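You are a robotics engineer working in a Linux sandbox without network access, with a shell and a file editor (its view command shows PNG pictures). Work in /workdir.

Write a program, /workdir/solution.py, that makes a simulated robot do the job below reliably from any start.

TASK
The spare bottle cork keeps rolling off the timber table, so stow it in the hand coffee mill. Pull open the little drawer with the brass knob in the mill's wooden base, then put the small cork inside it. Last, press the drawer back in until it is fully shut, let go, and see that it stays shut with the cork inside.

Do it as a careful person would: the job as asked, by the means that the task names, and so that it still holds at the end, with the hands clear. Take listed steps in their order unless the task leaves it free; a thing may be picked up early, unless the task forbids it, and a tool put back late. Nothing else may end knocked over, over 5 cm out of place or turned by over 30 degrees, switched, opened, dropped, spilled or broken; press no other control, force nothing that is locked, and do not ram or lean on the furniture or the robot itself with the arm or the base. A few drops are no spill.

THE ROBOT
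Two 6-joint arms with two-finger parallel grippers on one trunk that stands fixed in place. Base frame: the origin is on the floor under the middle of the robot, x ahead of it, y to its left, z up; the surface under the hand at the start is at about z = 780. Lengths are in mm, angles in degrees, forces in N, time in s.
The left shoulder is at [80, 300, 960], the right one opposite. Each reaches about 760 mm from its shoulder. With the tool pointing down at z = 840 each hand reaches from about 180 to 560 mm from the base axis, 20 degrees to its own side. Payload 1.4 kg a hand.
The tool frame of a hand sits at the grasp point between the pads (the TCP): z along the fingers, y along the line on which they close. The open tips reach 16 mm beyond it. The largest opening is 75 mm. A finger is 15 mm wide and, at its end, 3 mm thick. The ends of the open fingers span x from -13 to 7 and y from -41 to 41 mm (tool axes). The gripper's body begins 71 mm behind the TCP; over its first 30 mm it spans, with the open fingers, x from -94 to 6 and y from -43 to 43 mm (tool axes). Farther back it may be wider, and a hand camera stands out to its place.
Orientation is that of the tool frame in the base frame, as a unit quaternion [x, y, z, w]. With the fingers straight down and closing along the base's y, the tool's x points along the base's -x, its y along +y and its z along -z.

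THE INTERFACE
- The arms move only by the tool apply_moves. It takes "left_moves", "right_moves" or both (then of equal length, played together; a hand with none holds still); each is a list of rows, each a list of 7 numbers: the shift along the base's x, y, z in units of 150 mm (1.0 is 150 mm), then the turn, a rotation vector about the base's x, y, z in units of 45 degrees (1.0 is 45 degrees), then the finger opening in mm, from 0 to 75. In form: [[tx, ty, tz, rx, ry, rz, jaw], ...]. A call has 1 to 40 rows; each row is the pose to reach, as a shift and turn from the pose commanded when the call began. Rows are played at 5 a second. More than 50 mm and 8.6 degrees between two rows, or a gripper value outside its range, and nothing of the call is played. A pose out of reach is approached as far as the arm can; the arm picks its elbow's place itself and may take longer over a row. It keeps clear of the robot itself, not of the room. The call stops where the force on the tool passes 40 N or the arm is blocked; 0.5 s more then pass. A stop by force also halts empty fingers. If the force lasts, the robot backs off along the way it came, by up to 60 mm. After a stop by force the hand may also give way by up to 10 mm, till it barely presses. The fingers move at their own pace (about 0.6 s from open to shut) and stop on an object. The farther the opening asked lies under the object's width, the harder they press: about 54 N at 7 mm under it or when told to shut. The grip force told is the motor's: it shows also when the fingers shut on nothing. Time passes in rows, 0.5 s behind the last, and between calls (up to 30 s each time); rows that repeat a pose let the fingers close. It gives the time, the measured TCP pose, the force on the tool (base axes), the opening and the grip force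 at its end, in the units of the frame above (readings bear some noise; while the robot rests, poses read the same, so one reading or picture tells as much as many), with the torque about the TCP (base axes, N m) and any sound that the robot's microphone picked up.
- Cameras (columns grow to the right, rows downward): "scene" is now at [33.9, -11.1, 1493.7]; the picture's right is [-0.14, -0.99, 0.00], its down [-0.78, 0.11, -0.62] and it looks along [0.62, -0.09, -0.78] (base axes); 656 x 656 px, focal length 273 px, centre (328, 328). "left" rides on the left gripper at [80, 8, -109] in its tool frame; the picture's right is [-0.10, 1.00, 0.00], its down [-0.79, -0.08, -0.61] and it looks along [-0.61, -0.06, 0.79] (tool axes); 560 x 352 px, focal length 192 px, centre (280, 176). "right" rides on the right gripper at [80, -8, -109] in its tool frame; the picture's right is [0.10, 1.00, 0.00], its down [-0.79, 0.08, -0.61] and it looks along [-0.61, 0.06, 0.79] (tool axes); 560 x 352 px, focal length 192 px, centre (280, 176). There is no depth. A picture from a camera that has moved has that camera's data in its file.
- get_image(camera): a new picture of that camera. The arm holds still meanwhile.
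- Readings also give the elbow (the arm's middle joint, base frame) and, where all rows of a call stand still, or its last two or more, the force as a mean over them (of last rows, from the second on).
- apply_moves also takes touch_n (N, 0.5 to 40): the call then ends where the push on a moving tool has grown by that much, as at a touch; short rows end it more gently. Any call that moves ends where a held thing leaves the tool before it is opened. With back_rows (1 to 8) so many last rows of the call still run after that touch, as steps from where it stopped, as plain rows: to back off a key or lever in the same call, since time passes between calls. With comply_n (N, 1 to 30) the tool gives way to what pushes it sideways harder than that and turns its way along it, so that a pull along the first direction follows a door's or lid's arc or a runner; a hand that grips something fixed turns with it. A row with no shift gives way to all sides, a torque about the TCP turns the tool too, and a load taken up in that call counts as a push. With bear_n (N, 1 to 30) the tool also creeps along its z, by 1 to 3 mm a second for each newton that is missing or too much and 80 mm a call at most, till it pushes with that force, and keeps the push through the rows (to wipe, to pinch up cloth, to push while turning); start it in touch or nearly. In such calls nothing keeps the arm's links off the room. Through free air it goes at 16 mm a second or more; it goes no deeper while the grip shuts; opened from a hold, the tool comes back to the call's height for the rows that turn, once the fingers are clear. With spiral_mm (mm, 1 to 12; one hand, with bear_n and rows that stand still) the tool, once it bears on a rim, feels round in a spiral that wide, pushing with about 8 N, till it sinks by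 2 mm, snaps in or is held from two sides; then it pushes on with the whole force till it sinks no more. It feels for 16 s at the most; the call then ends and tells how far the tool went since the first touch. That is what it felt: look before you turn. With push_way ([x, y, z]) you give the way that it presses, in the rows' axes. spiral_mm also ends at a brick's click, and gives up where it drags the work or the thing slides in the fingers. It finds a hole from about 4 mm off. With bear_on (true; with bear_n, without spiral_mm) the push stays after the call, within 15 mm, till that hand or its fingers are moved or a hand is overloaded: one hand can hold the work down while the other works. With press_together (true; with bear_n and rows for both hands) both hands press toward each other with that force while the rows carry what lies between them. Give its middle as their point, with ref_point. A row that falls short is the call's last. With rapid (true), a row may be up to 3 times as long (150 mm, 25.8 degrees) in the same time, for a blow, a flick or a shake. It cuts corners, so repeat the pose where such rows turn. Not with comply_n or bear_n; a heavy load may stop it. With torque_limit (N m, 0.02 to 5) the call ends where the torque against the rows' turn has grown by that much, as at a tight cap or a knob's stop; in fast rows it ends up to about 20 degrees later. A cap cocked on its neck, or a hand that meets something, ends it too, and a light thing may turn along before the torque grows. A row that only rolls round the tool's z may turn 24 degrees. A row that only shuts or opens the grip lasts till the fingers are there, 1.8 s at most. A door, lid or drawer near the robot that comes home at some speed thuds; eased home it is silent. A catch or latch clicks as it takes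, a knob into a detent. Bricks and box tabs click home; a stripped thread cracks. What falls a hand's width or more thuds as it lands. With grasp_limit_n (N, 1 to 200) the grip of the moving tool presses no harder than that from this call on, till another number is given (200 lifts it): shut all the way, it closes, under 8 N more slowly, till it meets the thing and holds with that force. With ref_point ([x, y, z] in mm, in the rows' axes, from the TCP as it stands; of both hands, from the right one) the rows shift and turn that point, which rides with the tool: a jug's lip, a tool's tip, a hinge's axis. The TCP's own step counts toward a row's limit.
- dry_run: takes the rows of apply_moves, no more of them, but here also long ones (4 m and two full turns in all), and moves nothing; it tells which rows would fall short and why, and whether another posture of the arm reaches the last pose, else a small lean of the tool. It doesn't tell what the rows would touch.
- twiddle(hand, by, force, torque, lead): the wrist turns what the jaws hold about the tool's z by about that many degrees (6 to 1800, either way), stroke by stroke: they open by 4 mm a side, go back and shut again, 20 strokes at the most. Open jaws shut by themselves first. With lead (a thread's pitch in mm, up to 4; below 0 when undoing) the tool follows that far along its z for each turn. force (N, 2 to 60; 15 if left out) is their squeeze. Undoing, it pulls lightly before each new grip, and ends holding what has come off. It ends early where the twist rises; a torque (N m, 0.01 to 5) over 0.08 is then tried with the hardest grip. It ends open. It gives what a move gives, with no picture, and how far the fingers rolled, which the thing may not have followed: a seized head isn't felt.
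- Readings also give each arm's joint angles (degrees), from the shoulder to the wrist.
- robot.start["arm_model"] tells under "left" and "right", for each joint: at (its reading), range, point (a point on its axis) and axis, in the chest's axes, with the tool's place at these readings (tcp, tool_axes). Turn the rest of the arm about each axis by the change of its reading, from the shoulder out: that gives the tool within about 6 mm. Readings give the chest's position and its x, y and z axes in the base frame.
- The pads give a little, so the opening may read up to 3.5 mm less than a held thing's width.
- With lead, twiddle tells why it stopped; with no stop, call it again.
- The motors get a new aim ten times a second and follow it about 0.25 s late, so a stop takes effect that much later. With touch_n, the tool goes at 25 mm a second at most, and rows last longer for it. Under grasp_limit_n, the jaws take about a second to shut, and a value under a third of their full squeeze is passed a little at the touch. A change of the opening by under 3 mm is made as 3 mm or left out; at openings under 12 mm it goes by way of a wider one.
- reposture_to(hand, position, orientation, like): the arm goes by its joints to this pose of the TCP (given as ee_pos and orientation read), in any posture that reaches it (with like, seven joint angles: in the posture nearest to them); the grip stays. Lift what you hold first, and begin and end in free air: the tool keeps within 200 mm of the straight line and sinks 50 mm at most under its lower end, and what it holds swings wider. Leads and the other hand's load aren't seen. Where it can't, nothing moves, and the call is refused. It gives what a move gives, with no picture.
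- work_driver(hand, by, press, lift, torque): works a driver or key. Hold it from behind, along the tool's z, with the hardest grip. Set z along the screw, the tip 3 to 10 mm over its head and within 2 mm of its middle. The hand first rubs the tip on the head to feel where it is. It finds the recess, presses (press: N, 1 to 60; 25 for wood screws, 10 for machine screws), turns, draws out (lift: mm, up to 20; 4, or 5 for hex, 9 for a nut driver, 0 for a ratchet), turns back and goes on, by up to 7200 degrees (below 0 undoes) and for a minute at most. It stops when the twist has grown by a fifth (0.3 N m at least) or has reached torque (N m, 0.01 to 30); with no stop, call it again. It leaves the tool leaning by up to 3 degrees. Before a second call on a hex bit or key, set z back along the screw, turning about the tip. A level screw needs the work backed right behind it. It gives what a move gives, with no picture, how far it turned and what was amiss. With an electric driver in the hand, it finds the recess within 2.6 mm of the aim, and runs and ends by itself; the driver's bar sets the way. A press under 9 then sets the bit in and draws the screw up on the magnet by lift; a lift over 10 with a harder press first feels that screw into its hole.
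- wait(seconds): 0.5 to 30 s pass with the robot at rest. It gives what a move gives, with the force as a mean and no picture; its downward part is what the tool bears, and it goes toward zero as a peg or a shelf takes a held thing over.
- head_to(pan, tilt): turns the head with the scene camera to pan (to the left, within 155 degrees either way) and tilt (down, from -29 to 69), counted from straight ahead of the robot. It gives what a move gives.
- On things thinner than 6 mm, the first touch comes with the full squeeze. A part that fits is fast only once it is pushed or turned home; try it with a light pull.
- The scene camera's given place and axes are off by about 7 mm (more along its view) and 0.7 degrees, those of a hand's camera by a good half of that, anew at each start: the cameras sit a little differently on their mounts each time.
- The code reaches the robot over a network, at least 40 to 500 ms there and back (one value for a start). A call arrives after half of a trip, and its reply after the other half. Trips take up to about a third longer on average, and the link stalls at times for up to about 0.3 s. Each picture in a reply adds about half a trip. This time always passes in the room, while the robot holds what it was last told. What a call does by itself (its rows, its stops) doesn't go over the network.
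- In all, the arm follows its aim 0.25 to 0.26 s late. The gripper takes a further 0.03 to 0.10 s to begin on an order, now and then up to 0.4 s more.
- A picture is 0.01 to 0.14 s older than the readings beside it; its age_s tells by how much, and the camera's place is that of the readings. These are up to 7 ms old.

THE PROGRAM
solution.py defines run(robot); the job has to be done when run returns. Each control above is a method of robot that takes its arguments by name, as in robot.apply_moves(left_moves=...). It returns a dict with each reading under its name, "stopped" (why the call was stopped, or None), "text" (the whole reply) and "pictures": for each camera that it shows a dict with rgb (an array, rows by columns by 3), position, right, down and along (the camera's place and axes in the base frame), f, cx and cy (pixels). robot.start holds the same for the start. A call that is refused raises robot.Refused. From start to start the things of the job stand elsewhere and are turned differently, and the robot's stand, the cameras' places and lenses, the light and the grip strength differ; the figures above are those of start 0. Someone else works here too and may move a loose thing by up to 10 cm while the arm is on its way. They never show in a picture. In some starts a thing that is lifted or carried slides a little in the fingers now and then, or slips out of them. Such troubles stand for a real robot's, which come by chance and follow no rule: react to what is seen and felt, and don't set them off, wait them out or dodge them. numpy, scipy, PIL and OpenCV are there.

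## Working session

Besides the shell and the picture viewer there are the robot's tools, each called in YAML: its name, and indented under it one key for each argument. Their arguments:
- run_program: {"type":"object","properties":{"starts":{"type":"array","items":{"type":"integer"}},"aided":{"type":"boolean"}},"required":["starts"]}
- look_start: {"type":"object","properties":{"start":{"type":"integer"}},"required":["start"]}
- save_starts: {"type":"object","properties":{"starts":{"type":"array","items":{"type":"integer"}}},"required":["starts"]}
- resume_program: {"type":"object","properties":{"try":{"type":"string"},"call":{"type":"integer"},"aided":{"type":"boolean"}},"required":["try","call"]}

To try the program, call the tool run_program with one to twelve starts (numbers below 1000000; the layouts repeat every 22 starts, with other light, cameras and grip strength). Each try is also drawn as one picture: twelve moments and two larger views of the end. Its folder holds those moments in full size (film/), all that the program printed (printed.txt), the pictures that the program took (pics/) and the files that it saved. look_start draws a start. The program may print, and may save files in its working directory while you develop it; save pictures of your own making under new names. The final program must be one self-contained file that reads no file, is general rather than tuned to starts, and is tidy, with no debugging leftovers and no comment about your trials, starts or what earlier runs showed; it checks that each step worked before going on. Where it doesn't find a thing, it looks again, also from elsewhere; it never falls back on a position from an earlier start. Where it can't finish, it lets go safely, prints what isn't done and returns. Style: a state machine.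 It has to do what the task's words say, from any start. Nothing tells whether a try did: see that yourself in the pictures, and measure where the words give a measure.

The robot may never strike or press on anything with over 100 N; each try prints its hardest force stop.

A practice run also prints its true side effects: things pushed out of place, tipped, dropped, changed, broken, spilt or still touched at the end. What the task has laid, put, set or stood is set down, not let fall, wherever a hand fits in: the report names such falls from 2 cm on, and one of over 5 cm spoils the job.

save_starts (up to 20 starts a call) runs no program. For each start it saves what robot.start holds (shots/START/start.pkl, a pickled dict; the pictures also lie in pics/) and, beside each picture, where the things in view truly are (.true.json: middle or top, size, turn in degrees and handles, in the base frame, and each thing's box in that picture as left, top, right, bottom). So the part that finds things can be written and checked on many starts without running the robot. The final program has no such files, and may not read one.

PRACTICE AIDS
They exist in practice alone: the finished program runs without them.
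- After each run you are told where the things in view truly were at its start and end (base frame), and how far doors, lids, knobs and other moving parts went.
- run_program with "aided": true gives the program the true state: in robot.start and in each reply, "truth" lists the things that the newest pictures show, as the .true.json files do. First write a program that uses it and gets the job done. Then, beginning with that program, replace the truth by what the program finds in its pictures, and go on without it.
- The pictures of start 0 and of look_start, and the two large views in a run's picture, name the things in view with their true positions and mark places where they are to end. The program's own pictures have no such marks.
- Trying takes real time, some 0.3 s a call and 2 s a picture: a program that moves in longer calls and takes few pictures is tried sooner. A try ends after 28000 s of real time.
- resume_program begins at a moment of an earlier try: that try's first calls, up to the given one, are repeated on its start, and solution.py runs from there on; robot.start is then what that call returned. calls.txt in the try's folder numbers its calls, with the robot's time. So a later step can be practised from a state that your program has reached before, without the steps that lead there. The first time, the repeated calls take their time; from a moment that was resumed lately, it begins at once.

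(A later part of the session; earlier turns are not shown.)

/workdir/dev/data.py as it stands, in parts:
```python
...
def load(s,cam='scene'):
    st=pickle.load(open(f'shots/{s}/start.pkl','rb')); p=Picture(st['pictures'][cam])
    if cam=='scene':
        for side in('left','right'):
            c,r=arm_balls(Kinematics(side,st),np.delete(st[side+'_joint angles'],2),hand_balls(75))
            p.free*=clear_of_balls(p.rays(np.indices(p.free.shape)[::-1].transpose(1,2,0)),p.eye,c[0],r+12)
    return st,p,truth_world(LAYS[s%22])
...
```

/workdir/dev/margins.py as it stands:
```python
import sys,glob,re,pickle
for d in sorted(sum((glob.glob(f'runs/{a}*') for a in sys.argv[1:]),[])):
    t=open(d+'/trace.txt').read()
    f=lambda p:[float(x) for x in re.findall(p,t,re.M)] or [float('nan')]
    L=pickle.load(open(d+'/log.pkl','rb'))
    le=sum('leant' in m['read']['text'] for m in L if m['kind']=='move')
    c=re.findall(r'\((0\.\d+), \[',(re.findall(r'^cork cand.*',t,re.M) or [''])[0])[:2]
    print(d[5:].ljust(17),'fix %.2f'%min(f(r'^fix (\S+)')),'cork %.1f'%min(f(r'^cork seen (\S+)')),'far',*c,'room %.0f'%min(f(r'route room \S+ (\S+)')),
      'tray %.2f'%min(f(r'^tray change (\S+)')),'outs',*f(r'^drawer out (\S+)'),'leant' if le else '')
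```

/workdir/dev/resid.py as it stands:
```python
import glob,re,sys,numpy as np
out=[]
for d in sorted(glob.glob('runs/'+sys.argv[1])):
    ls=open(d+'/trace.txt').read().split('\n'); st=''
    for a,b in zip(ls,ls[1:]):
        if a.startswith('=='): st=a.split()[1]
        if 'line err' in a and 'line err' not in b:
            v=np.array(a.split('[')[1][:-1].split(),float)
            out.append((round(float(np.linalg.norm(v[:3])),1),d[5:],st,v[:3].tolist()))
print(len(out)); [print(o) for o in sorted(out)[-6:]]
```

run_program:
  starts: [345296,856673,786862,190235,535604,872925,685674,904358,839663,96671]

```text
start 345296: the program ran to its end; ended at 257 s after 105 calls; force stops 0; side effects: none; picture: runs/021_start345296/film.png
truly, at the start (base frame, mm): coffee mill drawer middle [630.0, 220.0, 818.0], slid to 0.0 (shut 0.0, open 85.0); cork middle [604.0, -144.0, 795.0], turned 22.0 degrees; coffee mill drawer top [630.0, 242.0, 798.0], turned 0.0 degrees; enamel mug middle [526.0, -296.0, 820.0], turned -104.0 degrees; juice jug middle [390.0, 228.0, 865.0], turned 90.0 degrees; enamel mug middle [411.0, -153.0, 820.0], turned -126.0 degrees; coffee mill grind screw middle [630.0, 197.0, 896.0], turned to -0.0 degrees (shut 0.0, open 120.0); orange half middle [708.0, -228.0, 804.0], turned 0.0 degrees; orange half middle [708.0, -152.0, 804.0], turned 0.0 degrees; enamel plate middle [730.0, -190.0, 789.0], turned 0.0 degrees; coffee mill crank middle [709.0, 250.0, 957.0], turned to -0.0 degrees (shut 0.0, open 360.0); orange half middle [774.0, -190.0, 804.0], turned 0.0 degrees
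truly, at the end (base frame, mm): coffee mill drawer middle [630.0, 220.0, 818.0], slid to 0.0 (shut 0.0, open 85.0); juice jug middle [390.0, 228.0, 865.0], turned 90.0 degrees; enamel mug middle [526.0, -296.0, 820.0], turned -104.0 degrees
truly, parts that move: coffee mill drawer slides from 0 (shut) to 85 (open) mm: 0 at the start, 0 to 85 on the way, 0 at the end; coffee mill grind screw turns from 0 (shut) to 120 (open) degrees: -0 at the start, -0 to -0 on the way, -0 at the end; coffee mill crank turns from 0 (shut) to 360 (open) degrees: -0 at the start, -0 to -0 on the way, -0 at the end; citrus press ram slides from 0 (shut) to 60 (open) mm: -0 at the start, -0 to -0 on the way, -0 at the end; citrus press lever turns from 0 (shut) to 100 (open) degrees: -0 at the start, -0 to -0 on the way, -0 at the end

start 856673: the program ran to its end; ended at 250 s after 108 calls; force stops 0; side effects: none; picture: runs/021_start856673/film.png
truly, at the start (base frame, mm): coffee mill drawer middle [630.0, 220.0, 818.0], slid to 0.0 (shut 0.0, open 85.0); cork middle [588.0, -137.0, 795.0], turned 2.0 degrees; enamel mug middle [526.0, -239.0, 820.0], turned -104.0 degrees; juice jug middle [390.0, 228.0, 865.0], turned 90.0 degrees; enamel mug middle [411.0, -96.0, 820.0], turned -126.0 degrees; coffee mill grind screw middle [630.0, 197.0, 896.0], turned to -0.0 degrees (shut 0.0, open 120.0); orange half middle [708.0, -171.0, 804.0], turned 0.0 degrees; coffee mill crank middle [709.0, 250.0, 957.0], turned to -0.0 degrees (shut 0.0, open 360.0); orange half middle [708.0, -95.0, 804.0], turned 0.0 degrees; enamel plate middle [730.0, -133.0, 789.0], turned 0.0 degrees; orange half middle [774.0, -133.0, 804.0], turned 0.0 degrees
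truly, at the end (base frame, mm): coffee mill drawer middle [630.0, 220.0, 818.0], slid to 0.0 (shut 0.0, open 85.0); juice jug middle [390.0, 228.0, 865.0], turned 90.0 degrees; enamel mug middle [526.0, -239.0, 820.0], turned -104.0 degrees
truly, parts that move: coffee mill drawer slides from 0 (shut) to 85 (open) mm: 0 at the start, 0 to 85 on the way, 0 at the end; coffee mill grind screw turns from 0 (shut) to 120 (open) degrees: -0 at the start, -0 to -0 on the way, -0 at the end; coffee mill crank turns from 0 (shut) to 360 (open) degrees: -0 at the start, -0 to -0 on the way, -0 at the end; citrus press ram slides from 0 (shut) to 60 (open) mm: -0 at the start, -0 to -0 on the way, -0 at the end; citrus press lever turns from 0 (shut) to 100 (open) degrees: -0 at the start, -0 to -0 on the way, -0 at the end

start 786862: the program ran to its end; ended at 216 s after 95 calls; force stops 0; side effects: none; picture: runs/021_start786862/film.png
truly, at the start (base frame, mm): coffee mill drawer middle [270.0, -680.0, 818.0], slid to 0.0 (shut 0.0, open 85.0); cork middle [72.0, -578.0, 795.0], turned -125.0 degrees; juice jug middle [278.0, -440.0, 865.0], turned 0.0 degrees; coffee mill grind screw middle [247.0, -680.0, 896.0], turned to -0.0 degrees (shut 0.0, open 120.0)
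truly, at the end (base frame, mm): coffee mill drawer middle [269.0, -680.0, 818.0], slid to 1.3 (shut 0.0, open 85.0); coffee mill grind screw middle [247.0, -680.0, 896.0], turned to -0.0 degrees (shut 0.0, open 120.0); coffee mill crank middle [300.0, -759.0, 957.0], turned to -0.0 degrees (shut 0.0, open 360.0); juice jug middle [278.0, -440.0, 865.0], turned 0.0 degrees; citrus press ram middle [270.0, -970.0, 1006.0], slid to -0.0 (shut 0.0, open 60.0); enamel mug middle [-48.0, -461.0, 820.0], turned 144.0 degrees
truly, parts that move: coffee mill drawer slides from 0 (shut) to 85 (open) mm: 0 at the start, 0 to 81.9 on the way, 1.3 at the end; coffee mill grind screw turns from 0 (shut) to 120 (open) degrees: -0 at the start, -0 to -0 on the way, -0 at the end; coffee mill crank turns from 0 (shut) to 360 (open) degrees: -0 at the start, -0 to -0 on the way, -0 at the end; citrus press ram slides from 0 (shut) to 60 (open) mm: -0 at the start, -0 to -0 on the way, -0 at the end; citrus press lever turns from 0 (shut) to 100 (open) degrees: -0 at the start, -0 to -0 on the way, -0 at the end

start 190235: the program ran to its end; ended at 234 s after 101 calls; force stops 0; side effects: none; picture: runs/021_start190235/film.png
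truly, at the start (base frame, mm): coffee mill drawer middle [580.0, 170.0, 818.0], slid to 0.0 (shut 0.0, open 85.0); cork middle [483.0, 71.0, 795.0], turned -107.0 degrees; coffee mill drawer top [580.0, 192.0, 798.0], turned 0.0 degrees; enamel mug middle [476.0, -273.0, 820.0], turned -104.0 degrees; juice jug middle [340.0, 178.0, 865.0], turned 90.0 degrees; enamel mug middle [361.0, -130.0, 820.0], turned -126.0 degrees; coffee mill grind screw middle [580.0, 147.0, 896.0], turned to -0.0 degrees (shut 0.0, open 120.0); coffee mill crank middle [659.0, 200.0, 957.0], turned to -0.0 degrees (shut 0.0, open 360.0); orange half middle [658.0, -205.0, 804.0], turned 0.0 degrees; orange half middle [658.0, -129.0, 804.0], turned 0.0 degrees; enamel plate middle [680.0, -167.0, 789.0], turned 0.0 degrees; orange half middle [724.0, -167.0, 804.0], turned 0.0 degrees
truly, at the end (base frame, mm): coffee mill drawer middle [580.0, 170.0, 818.0], slid to 0.0 (shut 0.0, open 85.0); enamel mug middle [476.0, -273.0, 820.0], turned -104.0 degrees; juice jug middle [340.0, 178.0, 865.0], turned 90.0 degrees
truly, parts that move: coffee mill drawer slides from 0 (shut) to 85 (open) mm: 0 at the start, 0 to 85 on the way, 0 at the end; coffee mill grind screw turns from 0 (shut) to 120 (open) degrees: -0 at the start, -0 to -0 on the way, -0 at the end; coffee mill crank turns from 0 (shut) to 360 (open) degrees: -0 at the start, -0 to -0 on the way, -0 at the end; citrus press ram slides from 0 (shut) to 60 (open) mm: -0 at the start, -0 to -0 on the way, -0 at the end; citrus press lever turns from 0 (shut) to 100 (open) degrees: -0 at the start, -0 to -0 on the way, -0 at the end

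start 535604: the program ran to its end; ended at 219 s after 100 calls; force stops 0; side effects: none; picture: runs/021_start535604/film.png
truly, at the start (base frame, mm): coffee mill drawer middle [630.0, 220.0, 818.0], slid to 0.0 (shut 0.0, open 85.0); cork middle [569.0, 127.0, 795.0], turned -50.0 degrees; coffee mill drawer top [630.0, 242.0, 798.0], turned 0.0 degrees; juice jug middle [390.0, 228.0, 865.0], turned 90.0 degrees; enamel mug middle [526.0, -169.0, 820.0], turned -104.0 degrees; enamel mug middle [411.0, -26.0, 820.0], turned -126.0 degrees; coffee mill grind screw middle [630.0, 197.0, 896.0], turned to -0.0 degrees (shut 0.0, open 120.0); coffee mill crank middle [709.0, 250.0, 957.0], turned to -0.0 degrees (shut 0.0, open 360.0); orange half middle [708.0, -101.0, 804.0], turned 0.0 degrees; enamel plate middle [730.0, -63.0, 789.0], turned 0.0 degrees; orange half middle [708.0, -25.0, 804.0], turned 0.0 degrees
truly, at the end (base frame, mm): coffee mill drawer middle [630.0, 220.0, 818.0], slid to 0.0 (shut 0.0, open 85.0); juice jug middle [390.0, 228.0, 865.0], turned 90.0 degrees
truly, parts that move: coffee mill drawer slides from 0 (shut) to 85 (open) mm: 0 at the start, 0 to 83.7 on the way, 0 at the end; coffee mill grind screw turns from 0 (shut) to 120 (open) degrees: -0 at the start, -0 to -0 on the way, -0 at the end; coffee mill crank turns from 0 (shut) to 360 (open) degrees: -0 at the start, -0 to -0 on the way, -0 at the end; citrus press ram slides from 0 (shut) to 60 (open) mm: -0 at the start, -0 to -0 on the way, -0 at the end

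start 872925: the program ran to its end; ended at 192 s after 87 calls; force stops 0; side effects: none; picture: runs/021_start872925/film.png
truly, at the start (base frame, mm): coffee mill drawer middle [630.0, 120.0, 818.0], slid to 0.0 (shut 0.0, open 85.0); cork middle [510.0, -73.0, 795.0], turned 131.0 degrees; coffee mill drawer top [630.0, 142.0, 798.0], turned 0.0 degrees; enamel mug middle [411.0, -252.0, 820.0], turned -126.0 degrees; juice jug middle [390.0, 128.0, 865.0], turned 90.0 degrees; enamel mug middle [526.0, -395.0, 820.0], turned -104.0 degrees; coffee mill grind screw middle [630.0, 97.0, 896.0], turned to -0.0 degrees (shut 0.0, open 120.0); orange half middle [708.0, -327.0, 804.0], turned 0.0 degrees; orange half middle [708.0, -251.0, 804.0], turned 0.0 degrees; enamel plate middle [730.0, -289.0, 789.0], turned 0.0 degrees; coffee mill crank middle [709.0, 150.0, 957.0], turned to -0.0 degrees (shut 0.0, open 360.0); orange half middle [774.0, -289.0, 804.0], turned 0.0 degrees
truly, at the end (base frame, mm): coffee mill drawer middle [630.0, 120.0, 818.0], slid to 0.0 (shut 0.0, open 85.0); cork middle [644.0, 166.0, 813.0], turned 94.0 degrees; enamel mug middle [526.0, -395.0, 820.0], turned -104.0 degrees; enamel mug middle [411.0, -252.0, 820.0], turned -126.0 degrees
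truly, parts that move: coffee mill drawer slides from 0 (shut) to 85 (open) mm: 0 at the start, 0 to 85 on the way, 0 at the end; coffee mill grind screw turns from 0 (shut) to 120 (open) degrees: -0 at the start, -0 to -0 on the way, -0 at the end; coffee mill crank turns from 0 (shut) to 360 (open) degrees: -0 at the start, -0 to -0 on the way, -0 at the end; citrus press ram slides from 0 (shut) to 60 (open) mm: -0 at the start, -0 to -0 on the way, -0 at the end; citrus press lever turns from 0 (shut) to 100 (open) degrees: -0 at the start, -0 to -0 on the way, -0 at the end

start 685674: the program ran to its end; ended at 205 s after 94 calls; force stops 0; side effects: none; picture: runs/021_start685674/film.png
truly, at the start (base frame, mm): coffee mill drawer middle [630.0, 120.0, 818.0], slid to 0.0 (shut 0.0, open 85.0); cork middle [471.0, 43.0, 795.0], turned -64.0 degrees; enamel mug middle [451.0, -226.0, 820.0], turned -104.0 degrees; juice jug middle [390.0, 128.0, 865.0], turned 90.0 degrees; enamel mug middle [336.0, -83.0, 820.0], turned -126.0 degrees; orange half middle [633.0, -158.0, 804.0], turned 0.0 degrees; coffee mill grind screw middle [630.0, 97.0, 896.0], turned to -0.0 degrees (shut 0.0, open 120.0); enamel plate middle [655.0, -120.0, 789.0], turned 0.0 degrees; orange half middle [633.0, -82.0, 804.0], turned 0.0 degrees; coffee mill crank middle [709.0, 150.0, 957.0], turned to -0.0 degrees (shut 0.0, open 360.0); orange half middle [699.0, -120.0, 804.0], turned 0.0 degrees
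truly, at the end (base frame, mm): coffee mill drawer middle [630.0, 120.0, 818.0], slid to 0.0 (shut 0.0, open 85.0); enamel mug middle [451.0, -226.0, 820.0], turned -104.0 degrees
truly, parts that move: coffee mill drawer slides from 0 (shut) to 85 (open) mm: 0 at the start, 0 to 85 on the way, 0 at the end; coffee mill grind screw turns from 0 (shut) to 120 (open) degrees: -0 at the start, -0 to -0 on the way, -0 at the end; coffee mill crank turns from 0 (shut) to 360 (open) degrees: -0 at the start, -0 to -0 on the way, -0 at the end; citrus press ram slides from 0 (shut) to 60 (open) mm: -0 at the start, -0 to -0 on the way, -0 at the end

start 904358: the program ran to its end; ended at 210 s after 89 calls; force stops 0; side effects: none; picture: runs/021_start904358/film.png
truly, at the start (base frame, mm): coffee mill drawer middle [630.0, 220.0, 818.0], slid to 0.0 (shut 0.0, open 85.0); cork middle [325.0, 114.0, 795.0], turned -75.0 degrees; coffee mill drawer top [630.0, 242.0, 798.0], turned 0.0 degrees; juice jug middle [390.0, 228.0, 865.0], turned 90.0 degrees; enamel mug middle [464.0, -126.0, 820.0], turned -104.0 degrees; coffee mill grind screw middle [630.0, 197.0, 896.0], turned to -0.0 degrees (shut 0.0, open 120.0); enamel mug middle [349.0, 17.0, 820.0], turned -126.0 degrees; orange half middle [646.0, -58.0, 804.0], turned 0.0 degrees; coffee mill crank middle [709.0, 250.0, 957.0], turned to -0.0 degrees (shut 0.0, open 360.0); enamel plate middle [668.0, -20.0, 789.0], turned 0.0 degrees; orange half middle [646.0, 18.0, 804.0], turned 0.0 degrees; orange half middle [712.0, -20.0, 804.0], turned 0.0 degrees
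truly, at the end (base frame, mm): coffee mill drawer middle [630.0, 220.0, 818.0], slid to 0.0 (shut 0.0, open 85.0); juice jug middle [390.0, 228.0, 865.0], turned 90.0 degrees
truly, parts that move: coffee mill drawer slides from 0 (shut) to 85 (open) mm: 0 at the start, 0 to 85 on the way, 0 at the end; coffee mill grind screw turns from 0 (shut) to 120 (open) degrees: -0 at the start, -0 to -0 on the way, -0 at the end; coffee mill crank turns from 0 (shut) to 360 (open) degrees: -0 at the start, -0 to -0 on the way, -0 at the end; citrus press ram slides from 0 (shut) to 60 (open) mm: -0 at the start, -0 to -0 on the way, -0 at the end; citrus press lever turns from 0 (shut) to 100 (open) degrees: -0 at the start, -0 to -0 on the way, -0 at the end

start 839663: the program ran to its end; ended at 224 s after 86 calls; force stops 0; side effects: none; picture: runs/021_start839663/film.png
truly, at the start (base frame, mm): coffee mill drawer middle [630.0, 220.0, 818.0], slid to 0.0 (shut 0.0, open 85.0); cork middle [515.0, -74.0, 795.0], turned 163.0 degrees; enamel mug middle [526.0, -261.0, 820.0], turned -104.0 degrees; juice jug middle [390.0, 228.0, 865.0], turned 90.0 degrees; enamel mug middle [411.0, -118.0, 820.0], turned -126.0 degrees; coffee mill grind screw middle [630.0, 197.0, 896.0], turned to -0.0 degrees (shut 0.0, open 120.0); orange half middle [708.0, -193.0, 804.0], turned 0.0 degrees; coffee mill crank middle [709.0, 250.0, 957.0], turned to -0.0 degrees (shut 0.0, open 360.0); orange half middle [708.0, -117.0, 804.0], turned 0.0 degrees; enamel plate middle [730.0, -155.0, 789.0], turned 0.0 degrees; orange half middle [774.0, -155.0, 804.0], turned 0.0 degrees
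truly, at the end (base frame, mm): coffee mill drawer middle [630.0, 220.0, 818.0], slid to 0.0 (shut 0.0, open 85.0); juice jug middle [390.0, 228.0, 865.0], turned 90.0 degrees; enamel mug middle [526.0, -261.0, 820.0], turned -104.0 degrees
truly, parts that move: coffee mill drawer slides from 0 (shut) to 85 (open) mm: 0 at the start, 0 to 84.6 on the way, 0 at the end; coffee mill grind screw turns from 0 (shut) to 120 (open) degrees: -0 at the start, -0 to -0 on the way, -0 at the end; coffee mill crank turns from 0 (shut) to 360 (open) degrees: -0 at the start, -0 to -0 on the way, -0 at the end; citrus press ram slides from 0 (shut) to 60 (open) mm: -0 at the start, -0 to -0 on the way, -0 at the end; citrus press lever turns from 0 (shut) to 100 (open) degrees: -0 at the start, -0 to -0 on the way, -0 at the end

start 96671: the program ran to its end; ended at 229 s after 104 calls; force stops 0; side effects: none; picture: runs/021_start96671/film.png
truly, at the start (base frame, mm): coffee mill drawer middle [630.0, 220.0, 818.0], slid to 0.0 (shut 0.0, open 85.0); cork middle [587.0, -15.0, 795.0], turned 154.0 degrees; coffee mill drawer top [630.0, 242.0, 798.0], turned 0.0 degrees; juice jug middle [390.0, 228.0, 865.0], turned 90.0 degrees; enamel mug middle [526.0, -161.0, 820.0], turned -104.0 degrees; enamel mug middle [411.0, -18.0, 820.0], turned -126.0 degrees; coffee mill grind screw middle [630.0, 197.0, 896.0], turned to -0.0 degrees (shut 0.0, open 120.0); coffee mill crank middle [709.0, 250.0, 957.0], turned to -0.0 degrees (shut 0.0, open 360.0); orange half middle [708.0, -93.0, 804.0], turned 0.0 degrees; enamel plate middle [730.0, -55.0, 789.0], turned 0.0 degrees; orange half middle [708.0, -17.0, 804.0], turned 0.0 degrees
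truly, at the end (base frame, mm): coffee mill drawer middle [630.0, 220.0, 818.0], slid to 0.0 (shut 0.0, open 85.0); juice jug middle [390.0, 228.0, 865.0], turned 90.0 degrees
truly, parts that move: coffee mill drawer slides from 0 (shut) to 85 (open) mm: 0 at the start, 0 to 83.8 on the way, 0 at the end; coffee mill grind screw turns from 0 (shut) to 120 (open) degrees: -0 at the start, -0 to -0 on the way, -0 at the end; coffee mill crank turns from 0 (shut) to 360 (open) degrees: -0 at the start, -0 to -0 on the way, -0 at the end; citrus press ram slides from 0 (shut) to 60 (open) mm: -0 at the start, -0 to -0 on the way, -0 at the end; citrus press lever turns from 0 (shut) to 100 (open) degrees: -0 at the start, -0 to -0 on the way, -0 at the end
```

```bash
cd /workdir; python dev/margins.py 021; python dev/resid.py '021*'; python - <<'E'
import glob,pickle
for d in sorted(glob.glob('runs/021*')):
    L=[m for m in pickle.load(open(d+'/log.pkl','rb')) if m['kind']=='move']
    g=sorted({m['read'][m['side']+'_finger_gap'] for m in L if m['read'][m['side']+'_finger_gap']<22})
    print(g[:1]+g[-1:],end=' ')
E
```

```text
021_start190235   fix 0.47 cork 7.7 far 0.67 0.22 room 17 tray 1.06 outs -2.0 0.25 83.75 84.5 0.25 -2.25 
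021_start345296   fix 0.56 cork 8.3 far 0.47 0.2 room 11 tray 0.69 outs 0.75 0.5 84.5 85.0 0.25 0.25 
021_start535604   fix 0.53 cork 8.5 far 0.49 0.23 room 11 tray 0.85 outs 0.25 0.25 82.0 83.25 0.5 0.0 
021_start685674   fix 0.45 cork 2.5 far 0.34 0.19 room 7 tray 0.74 outs 0.25 -1.0 85.25 85.25 0.0 -0.75 
021_start786862   fix 0.49 cork 4.2 far 0.67 0.26 room 19 tray 0.73 outs -0.25 0.25 81.5 76.75 1.25 -2.25 
021_start839663   fix 0.54 cork 10.6 far 0.72 0.22 room 16 tray 1.06 outs 0.25 -0.5 84.0 85.25 -0.25 -0.25 
021_start856673   fix 0.48 cork 7.8 far 0.73 0.24 room 10 tray 0.78 outs 0.5 0.0 84.25 85.5 0.0 -0.25 
021_start872925   fix 0.54 cork 6.8 far 0.68 0.28 room 13 tray 0.96 outs 1.0 -2.75 83.5 84.75 0.75 1.0 
021_start904358   fix 0.50 cork 5.6 far 0.3 0.19 room 11 tray 0.86 outs -2.5 0.25 83.0 84.0 0.25 0.25 
021_start96671    fix 0.52 cork 5.4 far 0.32 0.19 room 16 tray 0.88 outs 1.0 0.5 81.75 81.5 0.5 0.25 
50
(2.9, '021_start856673', 'OPEN_DRAWER', [1.6, -0.5, 2.4])
(3.0, '021_start872925', 'OPEN_DRAWER', [-0.8, 2.5, 1.5])
(3.1, '021_start685674', 'PICK_CORK', [2.8, -0.5, -1.3])
(3.9, '021_start856673', 'STOW_CORK', [-3.3, 0.2, -2.1])
(4.9, '021_start786862', 'PICK_CORK', [-3.6, -3.3, -0.3])
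(7.1, '021_start872925', 'STOW_CORK', [-3.5, -1.3, -6.0])
[18.9, 19.9] [19.8, 19.8] [19.5, 20.5] [20.5, 20.5] [18.0, 18.7] [19.3, 19.3] [19.1, 20.3] [19.2, 19.9] [19.5, 19.5] [18.4, 19.8] 
```

```bash
cd /workdir && ls runs | tail -15 && wc -l src/*.py solution.py && cat src/i_job.py
```

```text
019_start999013
020_start50
020_start54
020_start67
020_start999013
021_start190235
021_start345296
021_start535604
021_start685674
021_start786862
021_start839663
021_start856673
021_start872925
021_start904358
021_start96671
   177 src/a_kin.py
    84 src/b_geo.py
    92 src/c_models.py
   121 src/d_vis.py
   101 src/e_hand.py
   145 src/f_find.py
   147 src/f_gcork.py
   218 src/g_arm.py
   167 src/h_plan.py
   435 src/i_job.py
  1705 solution.py
  3392 total


class State(Enum):
    RAISE_ARMS = auto()
    SURVEY = auto()
    CHOOSE = auto()
    SEEK_CORK = auto()
    SIGHT_CORK = auto()
    OPEN_DRAWER = auto()
    CHECK_OPEN = auto()
    PICK_CORK = auto()
    SET_CORK_DOWN = auto()
    STOW_CORK = auto()
    LOOK_IN_DRAWER = auto()
    SHUT_DRAWER = auto()
    CHECK_SHUT = auto()
    RECOVER = auto()
    GIVE_UP = auto()
    RETIRE = auto()
    END = auto()


class Job:
    """The state machine: each state is the method of its name, which returns the next state."""

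    PARKED = np.array([[turret, 10.0, 75.0, 70.0, 90.0, 0.0] for turret in (-45, -20, 0, 30, -70, -100)])
    VISITS = 12

    def __init__(self, robot):
        self.link, self.scene, self.rng = Link(robot), Scene(), np.random.default_rng(0)
        self.arms = [Arm(self.link, side) for side in ("left", "right")]
        self.plan = {arm: Planner(arm, self.scene) for arm in self.arms}
        self.pans = cycle(robot.start["head pan, tilt"][0] + np.array([0, -45, 45, -95, 95]))
        self.worker = self.knob_grasp = self.bare_table = self.over_tray = self.empty_tray = None
        self.taker = self.cork_grasp = self.sighting = self.failed = None
        self.clues = []
        self.may_be_stowed = self.stowed = self.shut = False
        self.visits = Counter()

    def run(self):
        state = State.RAISE_ARMS
        while state is not State.END:
            self.visits[state] += 1
            if state not in (State.CHOOSE, State.RECOVER) and self.visits[state] > self.VISITS:
                state = State.GIVE_UP
            print('==', state.name, self.link.readings['time_s'], round(time.process_time()))  #DEV
            try:
                state = getattr(self, state.name.lower())()
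            except (Setback, self.link.robot.Refused) as trouble:
                print(f"{state.name.lower()}: {trouble}")
                self.failed = state
                state = {State.GIVE_UP: State.RETIRE, State.RETIRE: State.END}.get(state, State.RECOVER)
        if self.scene.mill is None:
            print("Not done: the coffee mill was not found.")
        if not self.stowed:
            print("Not done: the cork is not seen to be in the drawer.")
        if not self.shut and (self.stowed or self.scene.out > SHUT):
            print("Not done: the drawer is not seen to be shut.")

    # Looking with the head

    def park(self, arm, posture=0):
        if np.abs(self.PARKED[posture] - arm.joints).max() > 4:
            arm.follow(self.plan[arm].route(self.PARKED[posture], 40.0))

    def overview(self, pan):
        """A head picture, pieced together from several where a parked arm hides part of the table."""
        self.link.call("head_to", pan=float(np.clip(pan, -150, 150)), tilt=55.0)
        places = grid(np.arange(-800, 930, 8), np.arange(-1160, 1160, 8), [TABLE_Z])
        ahead = turn(pan * UP)[:, 0]
        places = places[(self.reach(places) < 860) & (Thing(STAND).distance(places) > 0) & (places @ ahead > 0)]
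        eye = 30 * ahead + 1490 * UP
        wanted = places[np.linalg.norm(places - 580 * ahead - TABLE_Z * UP, axis=1) < 360][::7]
        effort = np.abs(self.PARKED - self.PARKED[0]).sum(1) / 1800
        data = seen = None
        for _ in range(3):
            hidden = np.zeros(len(wanted), bool)
            for arm in self.arms:
                covers = ~np.array([arm.clear_of(unit(wanted - eye), eye, joints) for joints in self.PARKED])
                posture = np.argmin(covers.mean(1) + effort)
                hidden |= covers[posture]
                print('posture', arm.side, self.PARKED[posture], len(wanted), hidden.sum())  #DEV
                self.park(arm, posture)
            fresh = self.link.picture("scene")
            picture = Picture(fresh)
            rays = picture.rays(np.indices(picture.free.shape)[::-1].transpose(1, 2, 0))
            clear = np.all([arm.clear_of(rays, picture.eye, arm.joints) for arm in self.arms], axis=0)
            if data is None:
                data, seen = dict(fresh), clear
            data["rgb"], seen = np.where((clear & ~seen)[..., None], fresh["rgb"], data["rgb"]), seen | clear
            wanted = wanted[hidden]
            if len(wanted) < 30:
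                break
        picture = Picture(data)
        picture.free = seen.astype(np.float32)
        cover(picture.free, picture, Thing(STAND), 0)
        return Overview(picture, places)

    def note_crockery(self, overview):
        """Notes what stands on the table, and the bare places between those things."""
        scene = self.scene
        fresh = overview.crockery([scene.whole_mill(), Thing(CONTROLS, scene.mill)])
        scene.clutter = fresh + [thing for thing in scene.clutter
                                 if all(other.distance(apply(thing.frame, 10 * UP)) > 0 for other in fresh)]
        things = scene.things(cork=False)
        feet = np.vstack([apply(thing.frame, ring(40, 0)) for thing in things[1:]])
        feet = feet[np.linalg.norm(feet - scene.front, axis=1) < 370]
        hull, places = cv2.convexHull(feet[:, :2].astype(np.float32)), overview.frames[::7, :3, 3]
        places = places[[cv2.pointPolygonTest(hull, (x, y), False) > 0 for x, y, _ in places.tolist()]]
        self.bare_table = places[np.min([thing.distance(places) for thing in things], axis=0) > 15]
        print('clutter', [(len(t.solids), t.solids[0].length, t.frame[:2, 3].round().tolist(), round(turn_of(t.frame[:3, :3])[2])) for t in scene.clutter])  #DEV

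    def guess_cork(self, picture):
        """The cork's likeliest pose by a head picture and the clues; any bare place is worth a last look."""
        scene = self.scene
        frames, scores = FarSearch(picture, scene.things(cork=False), scene.front).find(520)
        frames = np.vstack([frames, pose(np.eye(3), self.bare_table + 15 * UP)])
        places, scores = frames[:, :3, 3], np.append(scores, np.full(len(self.bare_table), 0.2))
        scores -= np.linalg.norm(places - scene.front, axis=1) / 4000
        for place, weight in self.clues:
            scores += weight * np.exp(-(((places - place)[:, :2] / 70) ** 2).sum(1))
        scores[(self.reach(places) > 680) | (Thing(STAND).distance(places) < 75)] = 0
        print('cork candidates', [(round(float(scores[i]), 2), frames[i, :2, 3].round().tolist(), round(frames[i, 2, 2])) for i in np.argsort(-scores)[:3]])  #DEV
        note('scene', picture, self.scene, 0, frames[scores.argmax()])  #DEV
        return frames[scores.argmax()] if scores.max() > 0.05 else None

    def reach(self, places):
        """How far each place lies from the nearer shoulder, seen from above."""
        return np.min([np.linalg.norm((places - arm.model.base)[:, :2], axis=1) for arm in self.arms], axis=0)

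    # Looking with a hand

    def mill_view(self, arm):
        """Takes the hand to where it sees the mill from its own side, and measures the drawer from there."""
        scene = self.scene
        front = apply(scene.mill, [70, 0, 200])
        way = (arm.model.base - front) * [1, 1, 0]
        near = arm.camera_at(front + max(170, np.linalg.norm(way) - 430) * unit(way))
        marks = [[0, 0, 240], *grid([-60, 60], [-60, 60], [8, 89]),
                 *grid([70 + scene.out, 96 + scene.out], [-50, 50], [48])]
        for margin in (30, 45, 60) if arm.model.knows_room else (50, 60, 75):
            self.plan[arm].travel(self.plan[arm].vantage(near, 90, apply(scene.mill, marks), margin), margin)
            if self.gauge(arm):
                return
        raise Setback(f"the {arm.side} hand's camera does not make out the mill")

    def gauge(self, arm):
        """Finds the hand's true place by the mill and how far the drawer is out; gives the picture if both show."""
        picture = arm.look()
        score = register(picture, Thing(MILL, self.scene.mill), (7, 2) if arm.model.knows_room else (10, 3.2), self.rng)
        note('mill', picture, self.scene, score)  #DEV
        out, shown = measure_drawer(picture, self.scene.mill)
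        print('drawer out', out, shown, score)  #DEV
        if min(score, shown) < 0.25 or score + shown < 0.7:
            return None
        self.scene.out = max(out, 0.0)
        self.locate(arm, picture, (2, 0.6))
        return picture

    def locate(self, arm, picture, doubt=(4, 1.0)):
        score = register(picture, self.scene.whole_mill(), doubt, self.rng)
        seen = picture.frame @ np.linalg.inv(arm.mount)
        print('fix', round(score, 2), step_between(arm.tool, seen))  #DEV
        note('fix', picture, self.scene, score)  #DEV
        if score < 0.33:
            raise Setback(f"the mill is not where the {arm.side} hand expects it")
        arm.model.learn(arm.joints, seen, self.scene.mill[:3, 3])

    def tray_plan(self):
        """The tones inside the open drawer as a plan, always seen from the same posture."""
        arm = self.worker
        self.make_room_for(arm, arm.jaw)
        arm.follow(self.plan[arm].route(self.over_tray, 25))
        arm.grip(KNOB_JAW)
        picture = self.gauge(arm)
        if picture is None:
            raise Setback("the hand's camera does not make out the open drawer")
        return sample(picture.tones, picture.project(apply(self.scene.mill, TRAY)))

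    def spot_cork(self, radius):
        """Tells whether the cork shows to the taker's camera; till a setback it is more likely to stand than lie."""
        scene, picture = self.scene, self.taker.look()
        search = CloseSearch(picture, scene.things(cork=False), scene.cork[:3, 3])
        frames = search.candidates(radius, self.rng)
        odds = search.odds(frames) + 1 - 2.5 * ramp(np.linalg.norm((frames - scene.cork)[:, :3, 3], axis=1), 30, 70)
        if self.failed is None:
            odds -= 4 * (frames[:, 2, 2] < 0.5)
        if self.sighting is not None:
            odds += backing(frames, *self.sighting)
        print('cork seen', odds.max().round(1), (frames[odds.argmax()] - scene.cork)[:3, 3].round(), frames[odds.argmax(), :3, 2], scene.cork[:3, 3])  #DEV
        note('cork', picture, scene, odds.max(), frames[odds.argmax()], near=scene.cork[:3, 3], radius=radius, truth=self.link.truth)  #DEV
        if odds.max() > 0:
            scene.cork, self.sighting = frames[odds.argmax()], (frames, odds)
        return odds.max() > 0

    def choose_taker(self):
        """Chooses the arm that is to take the cork, the worker if it can, and tells the merit of its grasp."""
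        offers = {self.worker: self.plan[self.worker].cork_grasp(self.scene.out)}
        if offers[self.worker][0] < 0:
            offers.update({arm: self.plan[arm].cork_grasp(self.scene.out) for arm in self.arms if arm not in offers})
        self.taker = max(offers, key=lambda arm: offers[arm][0] + 8 * (arm is self.taker))
        merit, self.cork_grasp = offers[self.taker]
        return merit

    def make_room_for(self, arm, jaw):
        for other in self.arms:
            if other is not arm:
                self.park(other)
        arm.jaw = jaw

    def drawer_clearance(self, places):
        """How far places lie from all that the drawer and the hand on its knob sweep."""
        outs, hand = np.linspace(0, TRAVEL, 6), hand_balls(KNOB_JAW)
        tools = shifted(self.knob_grasp, np.outer(outs, self.scene.axis))
        balls = np.linalg.norm(places[:, None, None] - placed(tools, hand[:, :3]), axis=-1) - hand[:, 3]
        drawers = [Thing(drawer_solids(out), self.scene.mill).distance(places) for out in outs]
        return np.minimum(balls.min((1, 2)), np.min(drawers, axis=0))

    def work_drawer(self, goal, firmness):
        """Takes the knob, slides the drawer to the goal, lets go and measures where it is."""
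        arm, scene = self.worker, self.scene
        grasp = shifted(self.knob_grasp, scene.out * scene.axis)
        self.plan[arm].travel(backed(grasp, 40), 22)
        arm.line(backed(grasp, 32))
        self.locate(arm, arm.look())
        arm.way_out = backed(grasp, 40)
        arm.line(grasp, 8, corrections=5)
        if not 19 < arm.grip(0, grasp_limit_n=200) < 28:
            raise Setback("the fingers missed the knob")
        way = scene.axis * np.sign(goal - scene.out)
        gone = arm.slide(way, abs(goal - scene.out), firmness)
        scene.out = np.clip(scene.out + gone * way @ scene.axis, 0, TRAVEL)
        arm.withdraw(KNOB_JAW)

    # States

    def raise_arms(self):
        for arm in self.arms:
            arm.rise(1050)
            arm.follow([np.array([arm.joints[0], *self.PARKED[0, 1:]])])
        return State.SURVEY

    def survey(self):
        pan = next(self.pans)
        overview = self.overview(pan)
        mill = overview.mill()
        if mill is None:
            return State.SURVEY
        x, y, _ = apply(mill, FRONT)
        front = np.degrees(np.arctan2(y, x))
        if abs(front - pan) > 15:
            overview = self.overview(front)
            mill = overview.mill()
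            if mill is None:
                return State.SURVEY
        self.scene.mill, self.pans = mill, cycle(front + np.array([0, -25, 25]))
        print('mill', mill[:3, 3], turn_of(mill[:3, :3]))  #DEV
        self.note_crockery(overview)
        self.scene.cork = self.guess_cork(overview.picture)
        knob, grasps = apply(mill, KNOB), {arm: self.plan[arm].knob_grasp() for arm in self.arms}
        self.worker = max(grasps, key=lambda arm: grasps[arm][0] - 0.1 * np.linalg.norm(knob - arm.model.base))
        merit, self.knob_grasp = grasps[self.worker]
        if merit < -3:
            print("No hand has room to work the drawer.")
            return State.GIVE_UP
        return State.CHOOSE

    def choose(self):
        scene = self.scene
        if scene.mill is None:
            return State.RAISE_ARMS
        if self.stowed:
            return State.SHUT_DRAWER
        if any(arm.held is not None for arm in self.arms):
            return State.STOW_CORK if self.worker.held is not None and scene.out >= OPEN else State.SET_CORK_DOWN
        if scene.out >= OPEN and self.empty_tray is None:
            return State.CHECK_OPEN
        if self.may_be_stowed:
            return State.LOOK_IN_DRAWER
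        return State.SEEK_CORK if scene.cork is None else State.SIGHT_CORK

    def seek_cork(self):
        overview = self.overview(next(self.pans))
        self.note_crockery(overview)
        self.scene.cork = self.guess_cork(overview.picture)
        return State.CHOOSE

    def sight_cork(self):
        self.choose_taker()
        scene, arm, plan = self.scene, self.taker, self.plan[self.taker]
        self.make_room_for(arm, CORK_JAW)
        if not arm.model.knows_room:
            self.mill_view(arm)
        marks = scene.cork[:3, 3] + np.vstack([0 * UP, ring(30, 0)])
        plan.travel(plan.vantage(backed(self.cork_grasp, 75), 25, marks, 35))
        self.sighting = None
        if not self.spot_cork(130):
            raise Setback("the cork does not show where it was thought to be")
        merit = self.choose_taker()
        if scene.out < OPEN and self.drawer_clearance(scene.cork[None, :3, 3] + 8 * UP)[0] > 25:
            if self.plan[self.taker].cork_grasp(TRAVEL)[0] > min(3, merit - 6):
                return State.OPEN_DRAWER
        if merit < 0 and scene.out > 10 and self.plan[self.taker].cork_grasp(0)[0] > merit + 15:
            return State.SHUT_DRAWER
        if merit < -30:
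            raise Setback("no hand has room to take the cork")
        return State.PICK_CORK if self.taker is arm else State.SIGHT_CORK

    def open_drawer(self):
        self.make_room_for(self.worker, KNOB_JAW)
        self.mill_view(self.worker)
        self.knob_grasp, self.empty_tray = self.plan[self.worker].knob_grasp()[1], None
        if self.scene.out < OPEN:
            self.work_drawer(TRAVEL, 15)
        return State.CHOOSE

    def check_open(self):
        arm, mill = self.worker, self.scene.mill
        arm.jaw = KNOB_JAW
        marks = apply(mill, [[100, 0, 35], *grid([60, 100, 150], [-50, 0, 50], [60]), *grid([0], [-70, 70], [8, 150])])
        tool = self.plan[arm].vantage(arm.camera_at(apply(mill, [120, 0, 280])), 90, marks, 30)
        self.over_tray = arm.model.inverse(tool)[0]
        self.empty_tray = self.tray_plan()
        return State.CHOOSE

    def pick_cork(self):
        scene, arm, grasp = self.scene, self.taker, self.cork_grasp
        self.plan[arm].travel(backed(grasp, 45), 22)
        arm.way_out = backed(grasp, 60)
        for back in (30, 0):
            arm.line(backed(grasp, back))
            expected = scene.cork
            if not self.spot_cork(50) and back:
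                raise Setback("the cork no longer shows where it was")
            shift = (scene.cork - expected)[:3, 3]
            if np.linalg.norm(shift) > 14 + back / 3 or abs(scene.cork[:3, 2] @ expected[:3, 2]) < 0.8:
                raise Setback("the cork is not placed as it seemed")
            ray = unit((scene.cork - arm.tool @ arm.mount)[:3, 3])
            doubtful = np.clip(0.4 * shift @ ray, -4, 4) * ray
            scene.cork, grasp = shifted(scene.cork, -doubtful), shifted(grasp, shift - doubtful)
        arm.line(grasp, 8, corrections=5)
        if not 13 < arm.grip(0, grasp_limit_n=25) < 35:
            raise Setback("the fingers missed the cork")
        arm.hold(scene.cork)
        scene.cork, self.clues = None, []
        arm.line(shifted(arm.tool, 35 * UP))
        return State.CHOOSE

    def set_cork_down(self):
        arm = next(arm for arm in self.arms if arm.held is not None)
        places = self.bare_table
        places = places[np.min([thing.distance(places) for thing in self.scene.things()], axis=0) > 50]
        places = places[self.drawer_clearance(places + 23 * UP) > 45]
        places = np.vstack([places, apply(self.scene.mill, [250, 0, 0])])
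        merit, tool = self.plan[arm].set_down(self.plan[self.worker], places)
        if merit < 0:
            raise Setback("there is no free place for the cork")
        self.put_down(arm, tool)
        return State.CHOOSE

    def put_down(self, arm, tool):
        self.plan[arm].travel(shifted(tool, 30 * UP), 22)
        arm.way_out = backed(tool, 60)
        arm.line(shifted(tool, 6 * UP), 8, corrections=2)
        arm.line(shifted(tool, -3 * UP), 3)
        self.scene.cork = tool @ arm.held
        arm.withdraw(CORK_JAW)

    def stow_cork(self):
        arm, plan = self.worker, self.plan[self.worker]
        merit, (inside, above) = plan.stowing()
        if merit < -6:
            raise Setback("the hand has no room in the drawer")
        self.may_be_stowed = True
        plan.travel(above, 25)
        self.locate(arm, arm.look())
        arm.way_out = above
        for share in (0.25, 1.0):
            arm.line(shifted(above, share * (inside - above)[:3, 3]), 8, corrections=2)
        arm.withdraw(arm.gap + LET_GO)
        return State.LOOK_IN_DRAWER

    def look_in_drawer(self):
        change = novelty(self.tray_plan(), self.empty_tray)
        print('tray change', change)  #DEV
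        self.stowed, self.may_be_stowed = change > 0.07, False
        return State.CHOOSE

    def shut_drawer(self):
        self.make_room_for(self.worker, KNOB_JAW)
        self.work_drawer(-8, 30 if self.scene.out > 20 else min(25 * self.visits[State.SHUT_DRAWER], 100))
        self.mill_view(self.worker)
        return State.CHECK_SHUT if self.stowed and self.scene.out < SHUT else State.CHOOSE

    def check_shut(self):
        self.link.call("wait", seconds=2.0)
        self.mill_view(self.worker)
        self.shut = self.scene.out < SHUT
        return State.RETIRE if self.shut else State.SHUT_DRAWER

    def recover(self):
        scene = self.scene
        if self.failed in (State.SIGHT_CORK, State.PICK_CORK) and scene.cork is not None:
            self.clues.append((scene.cork[:3, 3], -0.2 if self.failed is State.SIGHT_CORK else -0.05))
            if self.failed is State.SIGHT_CORK or self.visits[State.PICK_CORK] % 3 == 0:
                scene.cork = None
        for arm in self.arms:
            if arm.held is not None and arm.grip(0) < 10:
                self.clues.append((arm.tool[:3, 3], 0.2))
                arm.withdraw(20)
            elif arm.held is not None:
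                arm.back_out()
            else:
                arm.let_go()
        return State.CHOOSE

    def give_up(self):
        for arm in self.arms:
            if arm.held is not None:
                arm.back_out()
                self.put_down(arm, arm.taken)
            arm.let_go()
        if self.scene.out > 10:
            self.shut_drawer()
        return State.RETIRE

    def retire(self):
        for arm in self.arms:
            arm.let_go()
            self.park(arm)
        return State.END


def run(robot):
    Job(robot).run()
```

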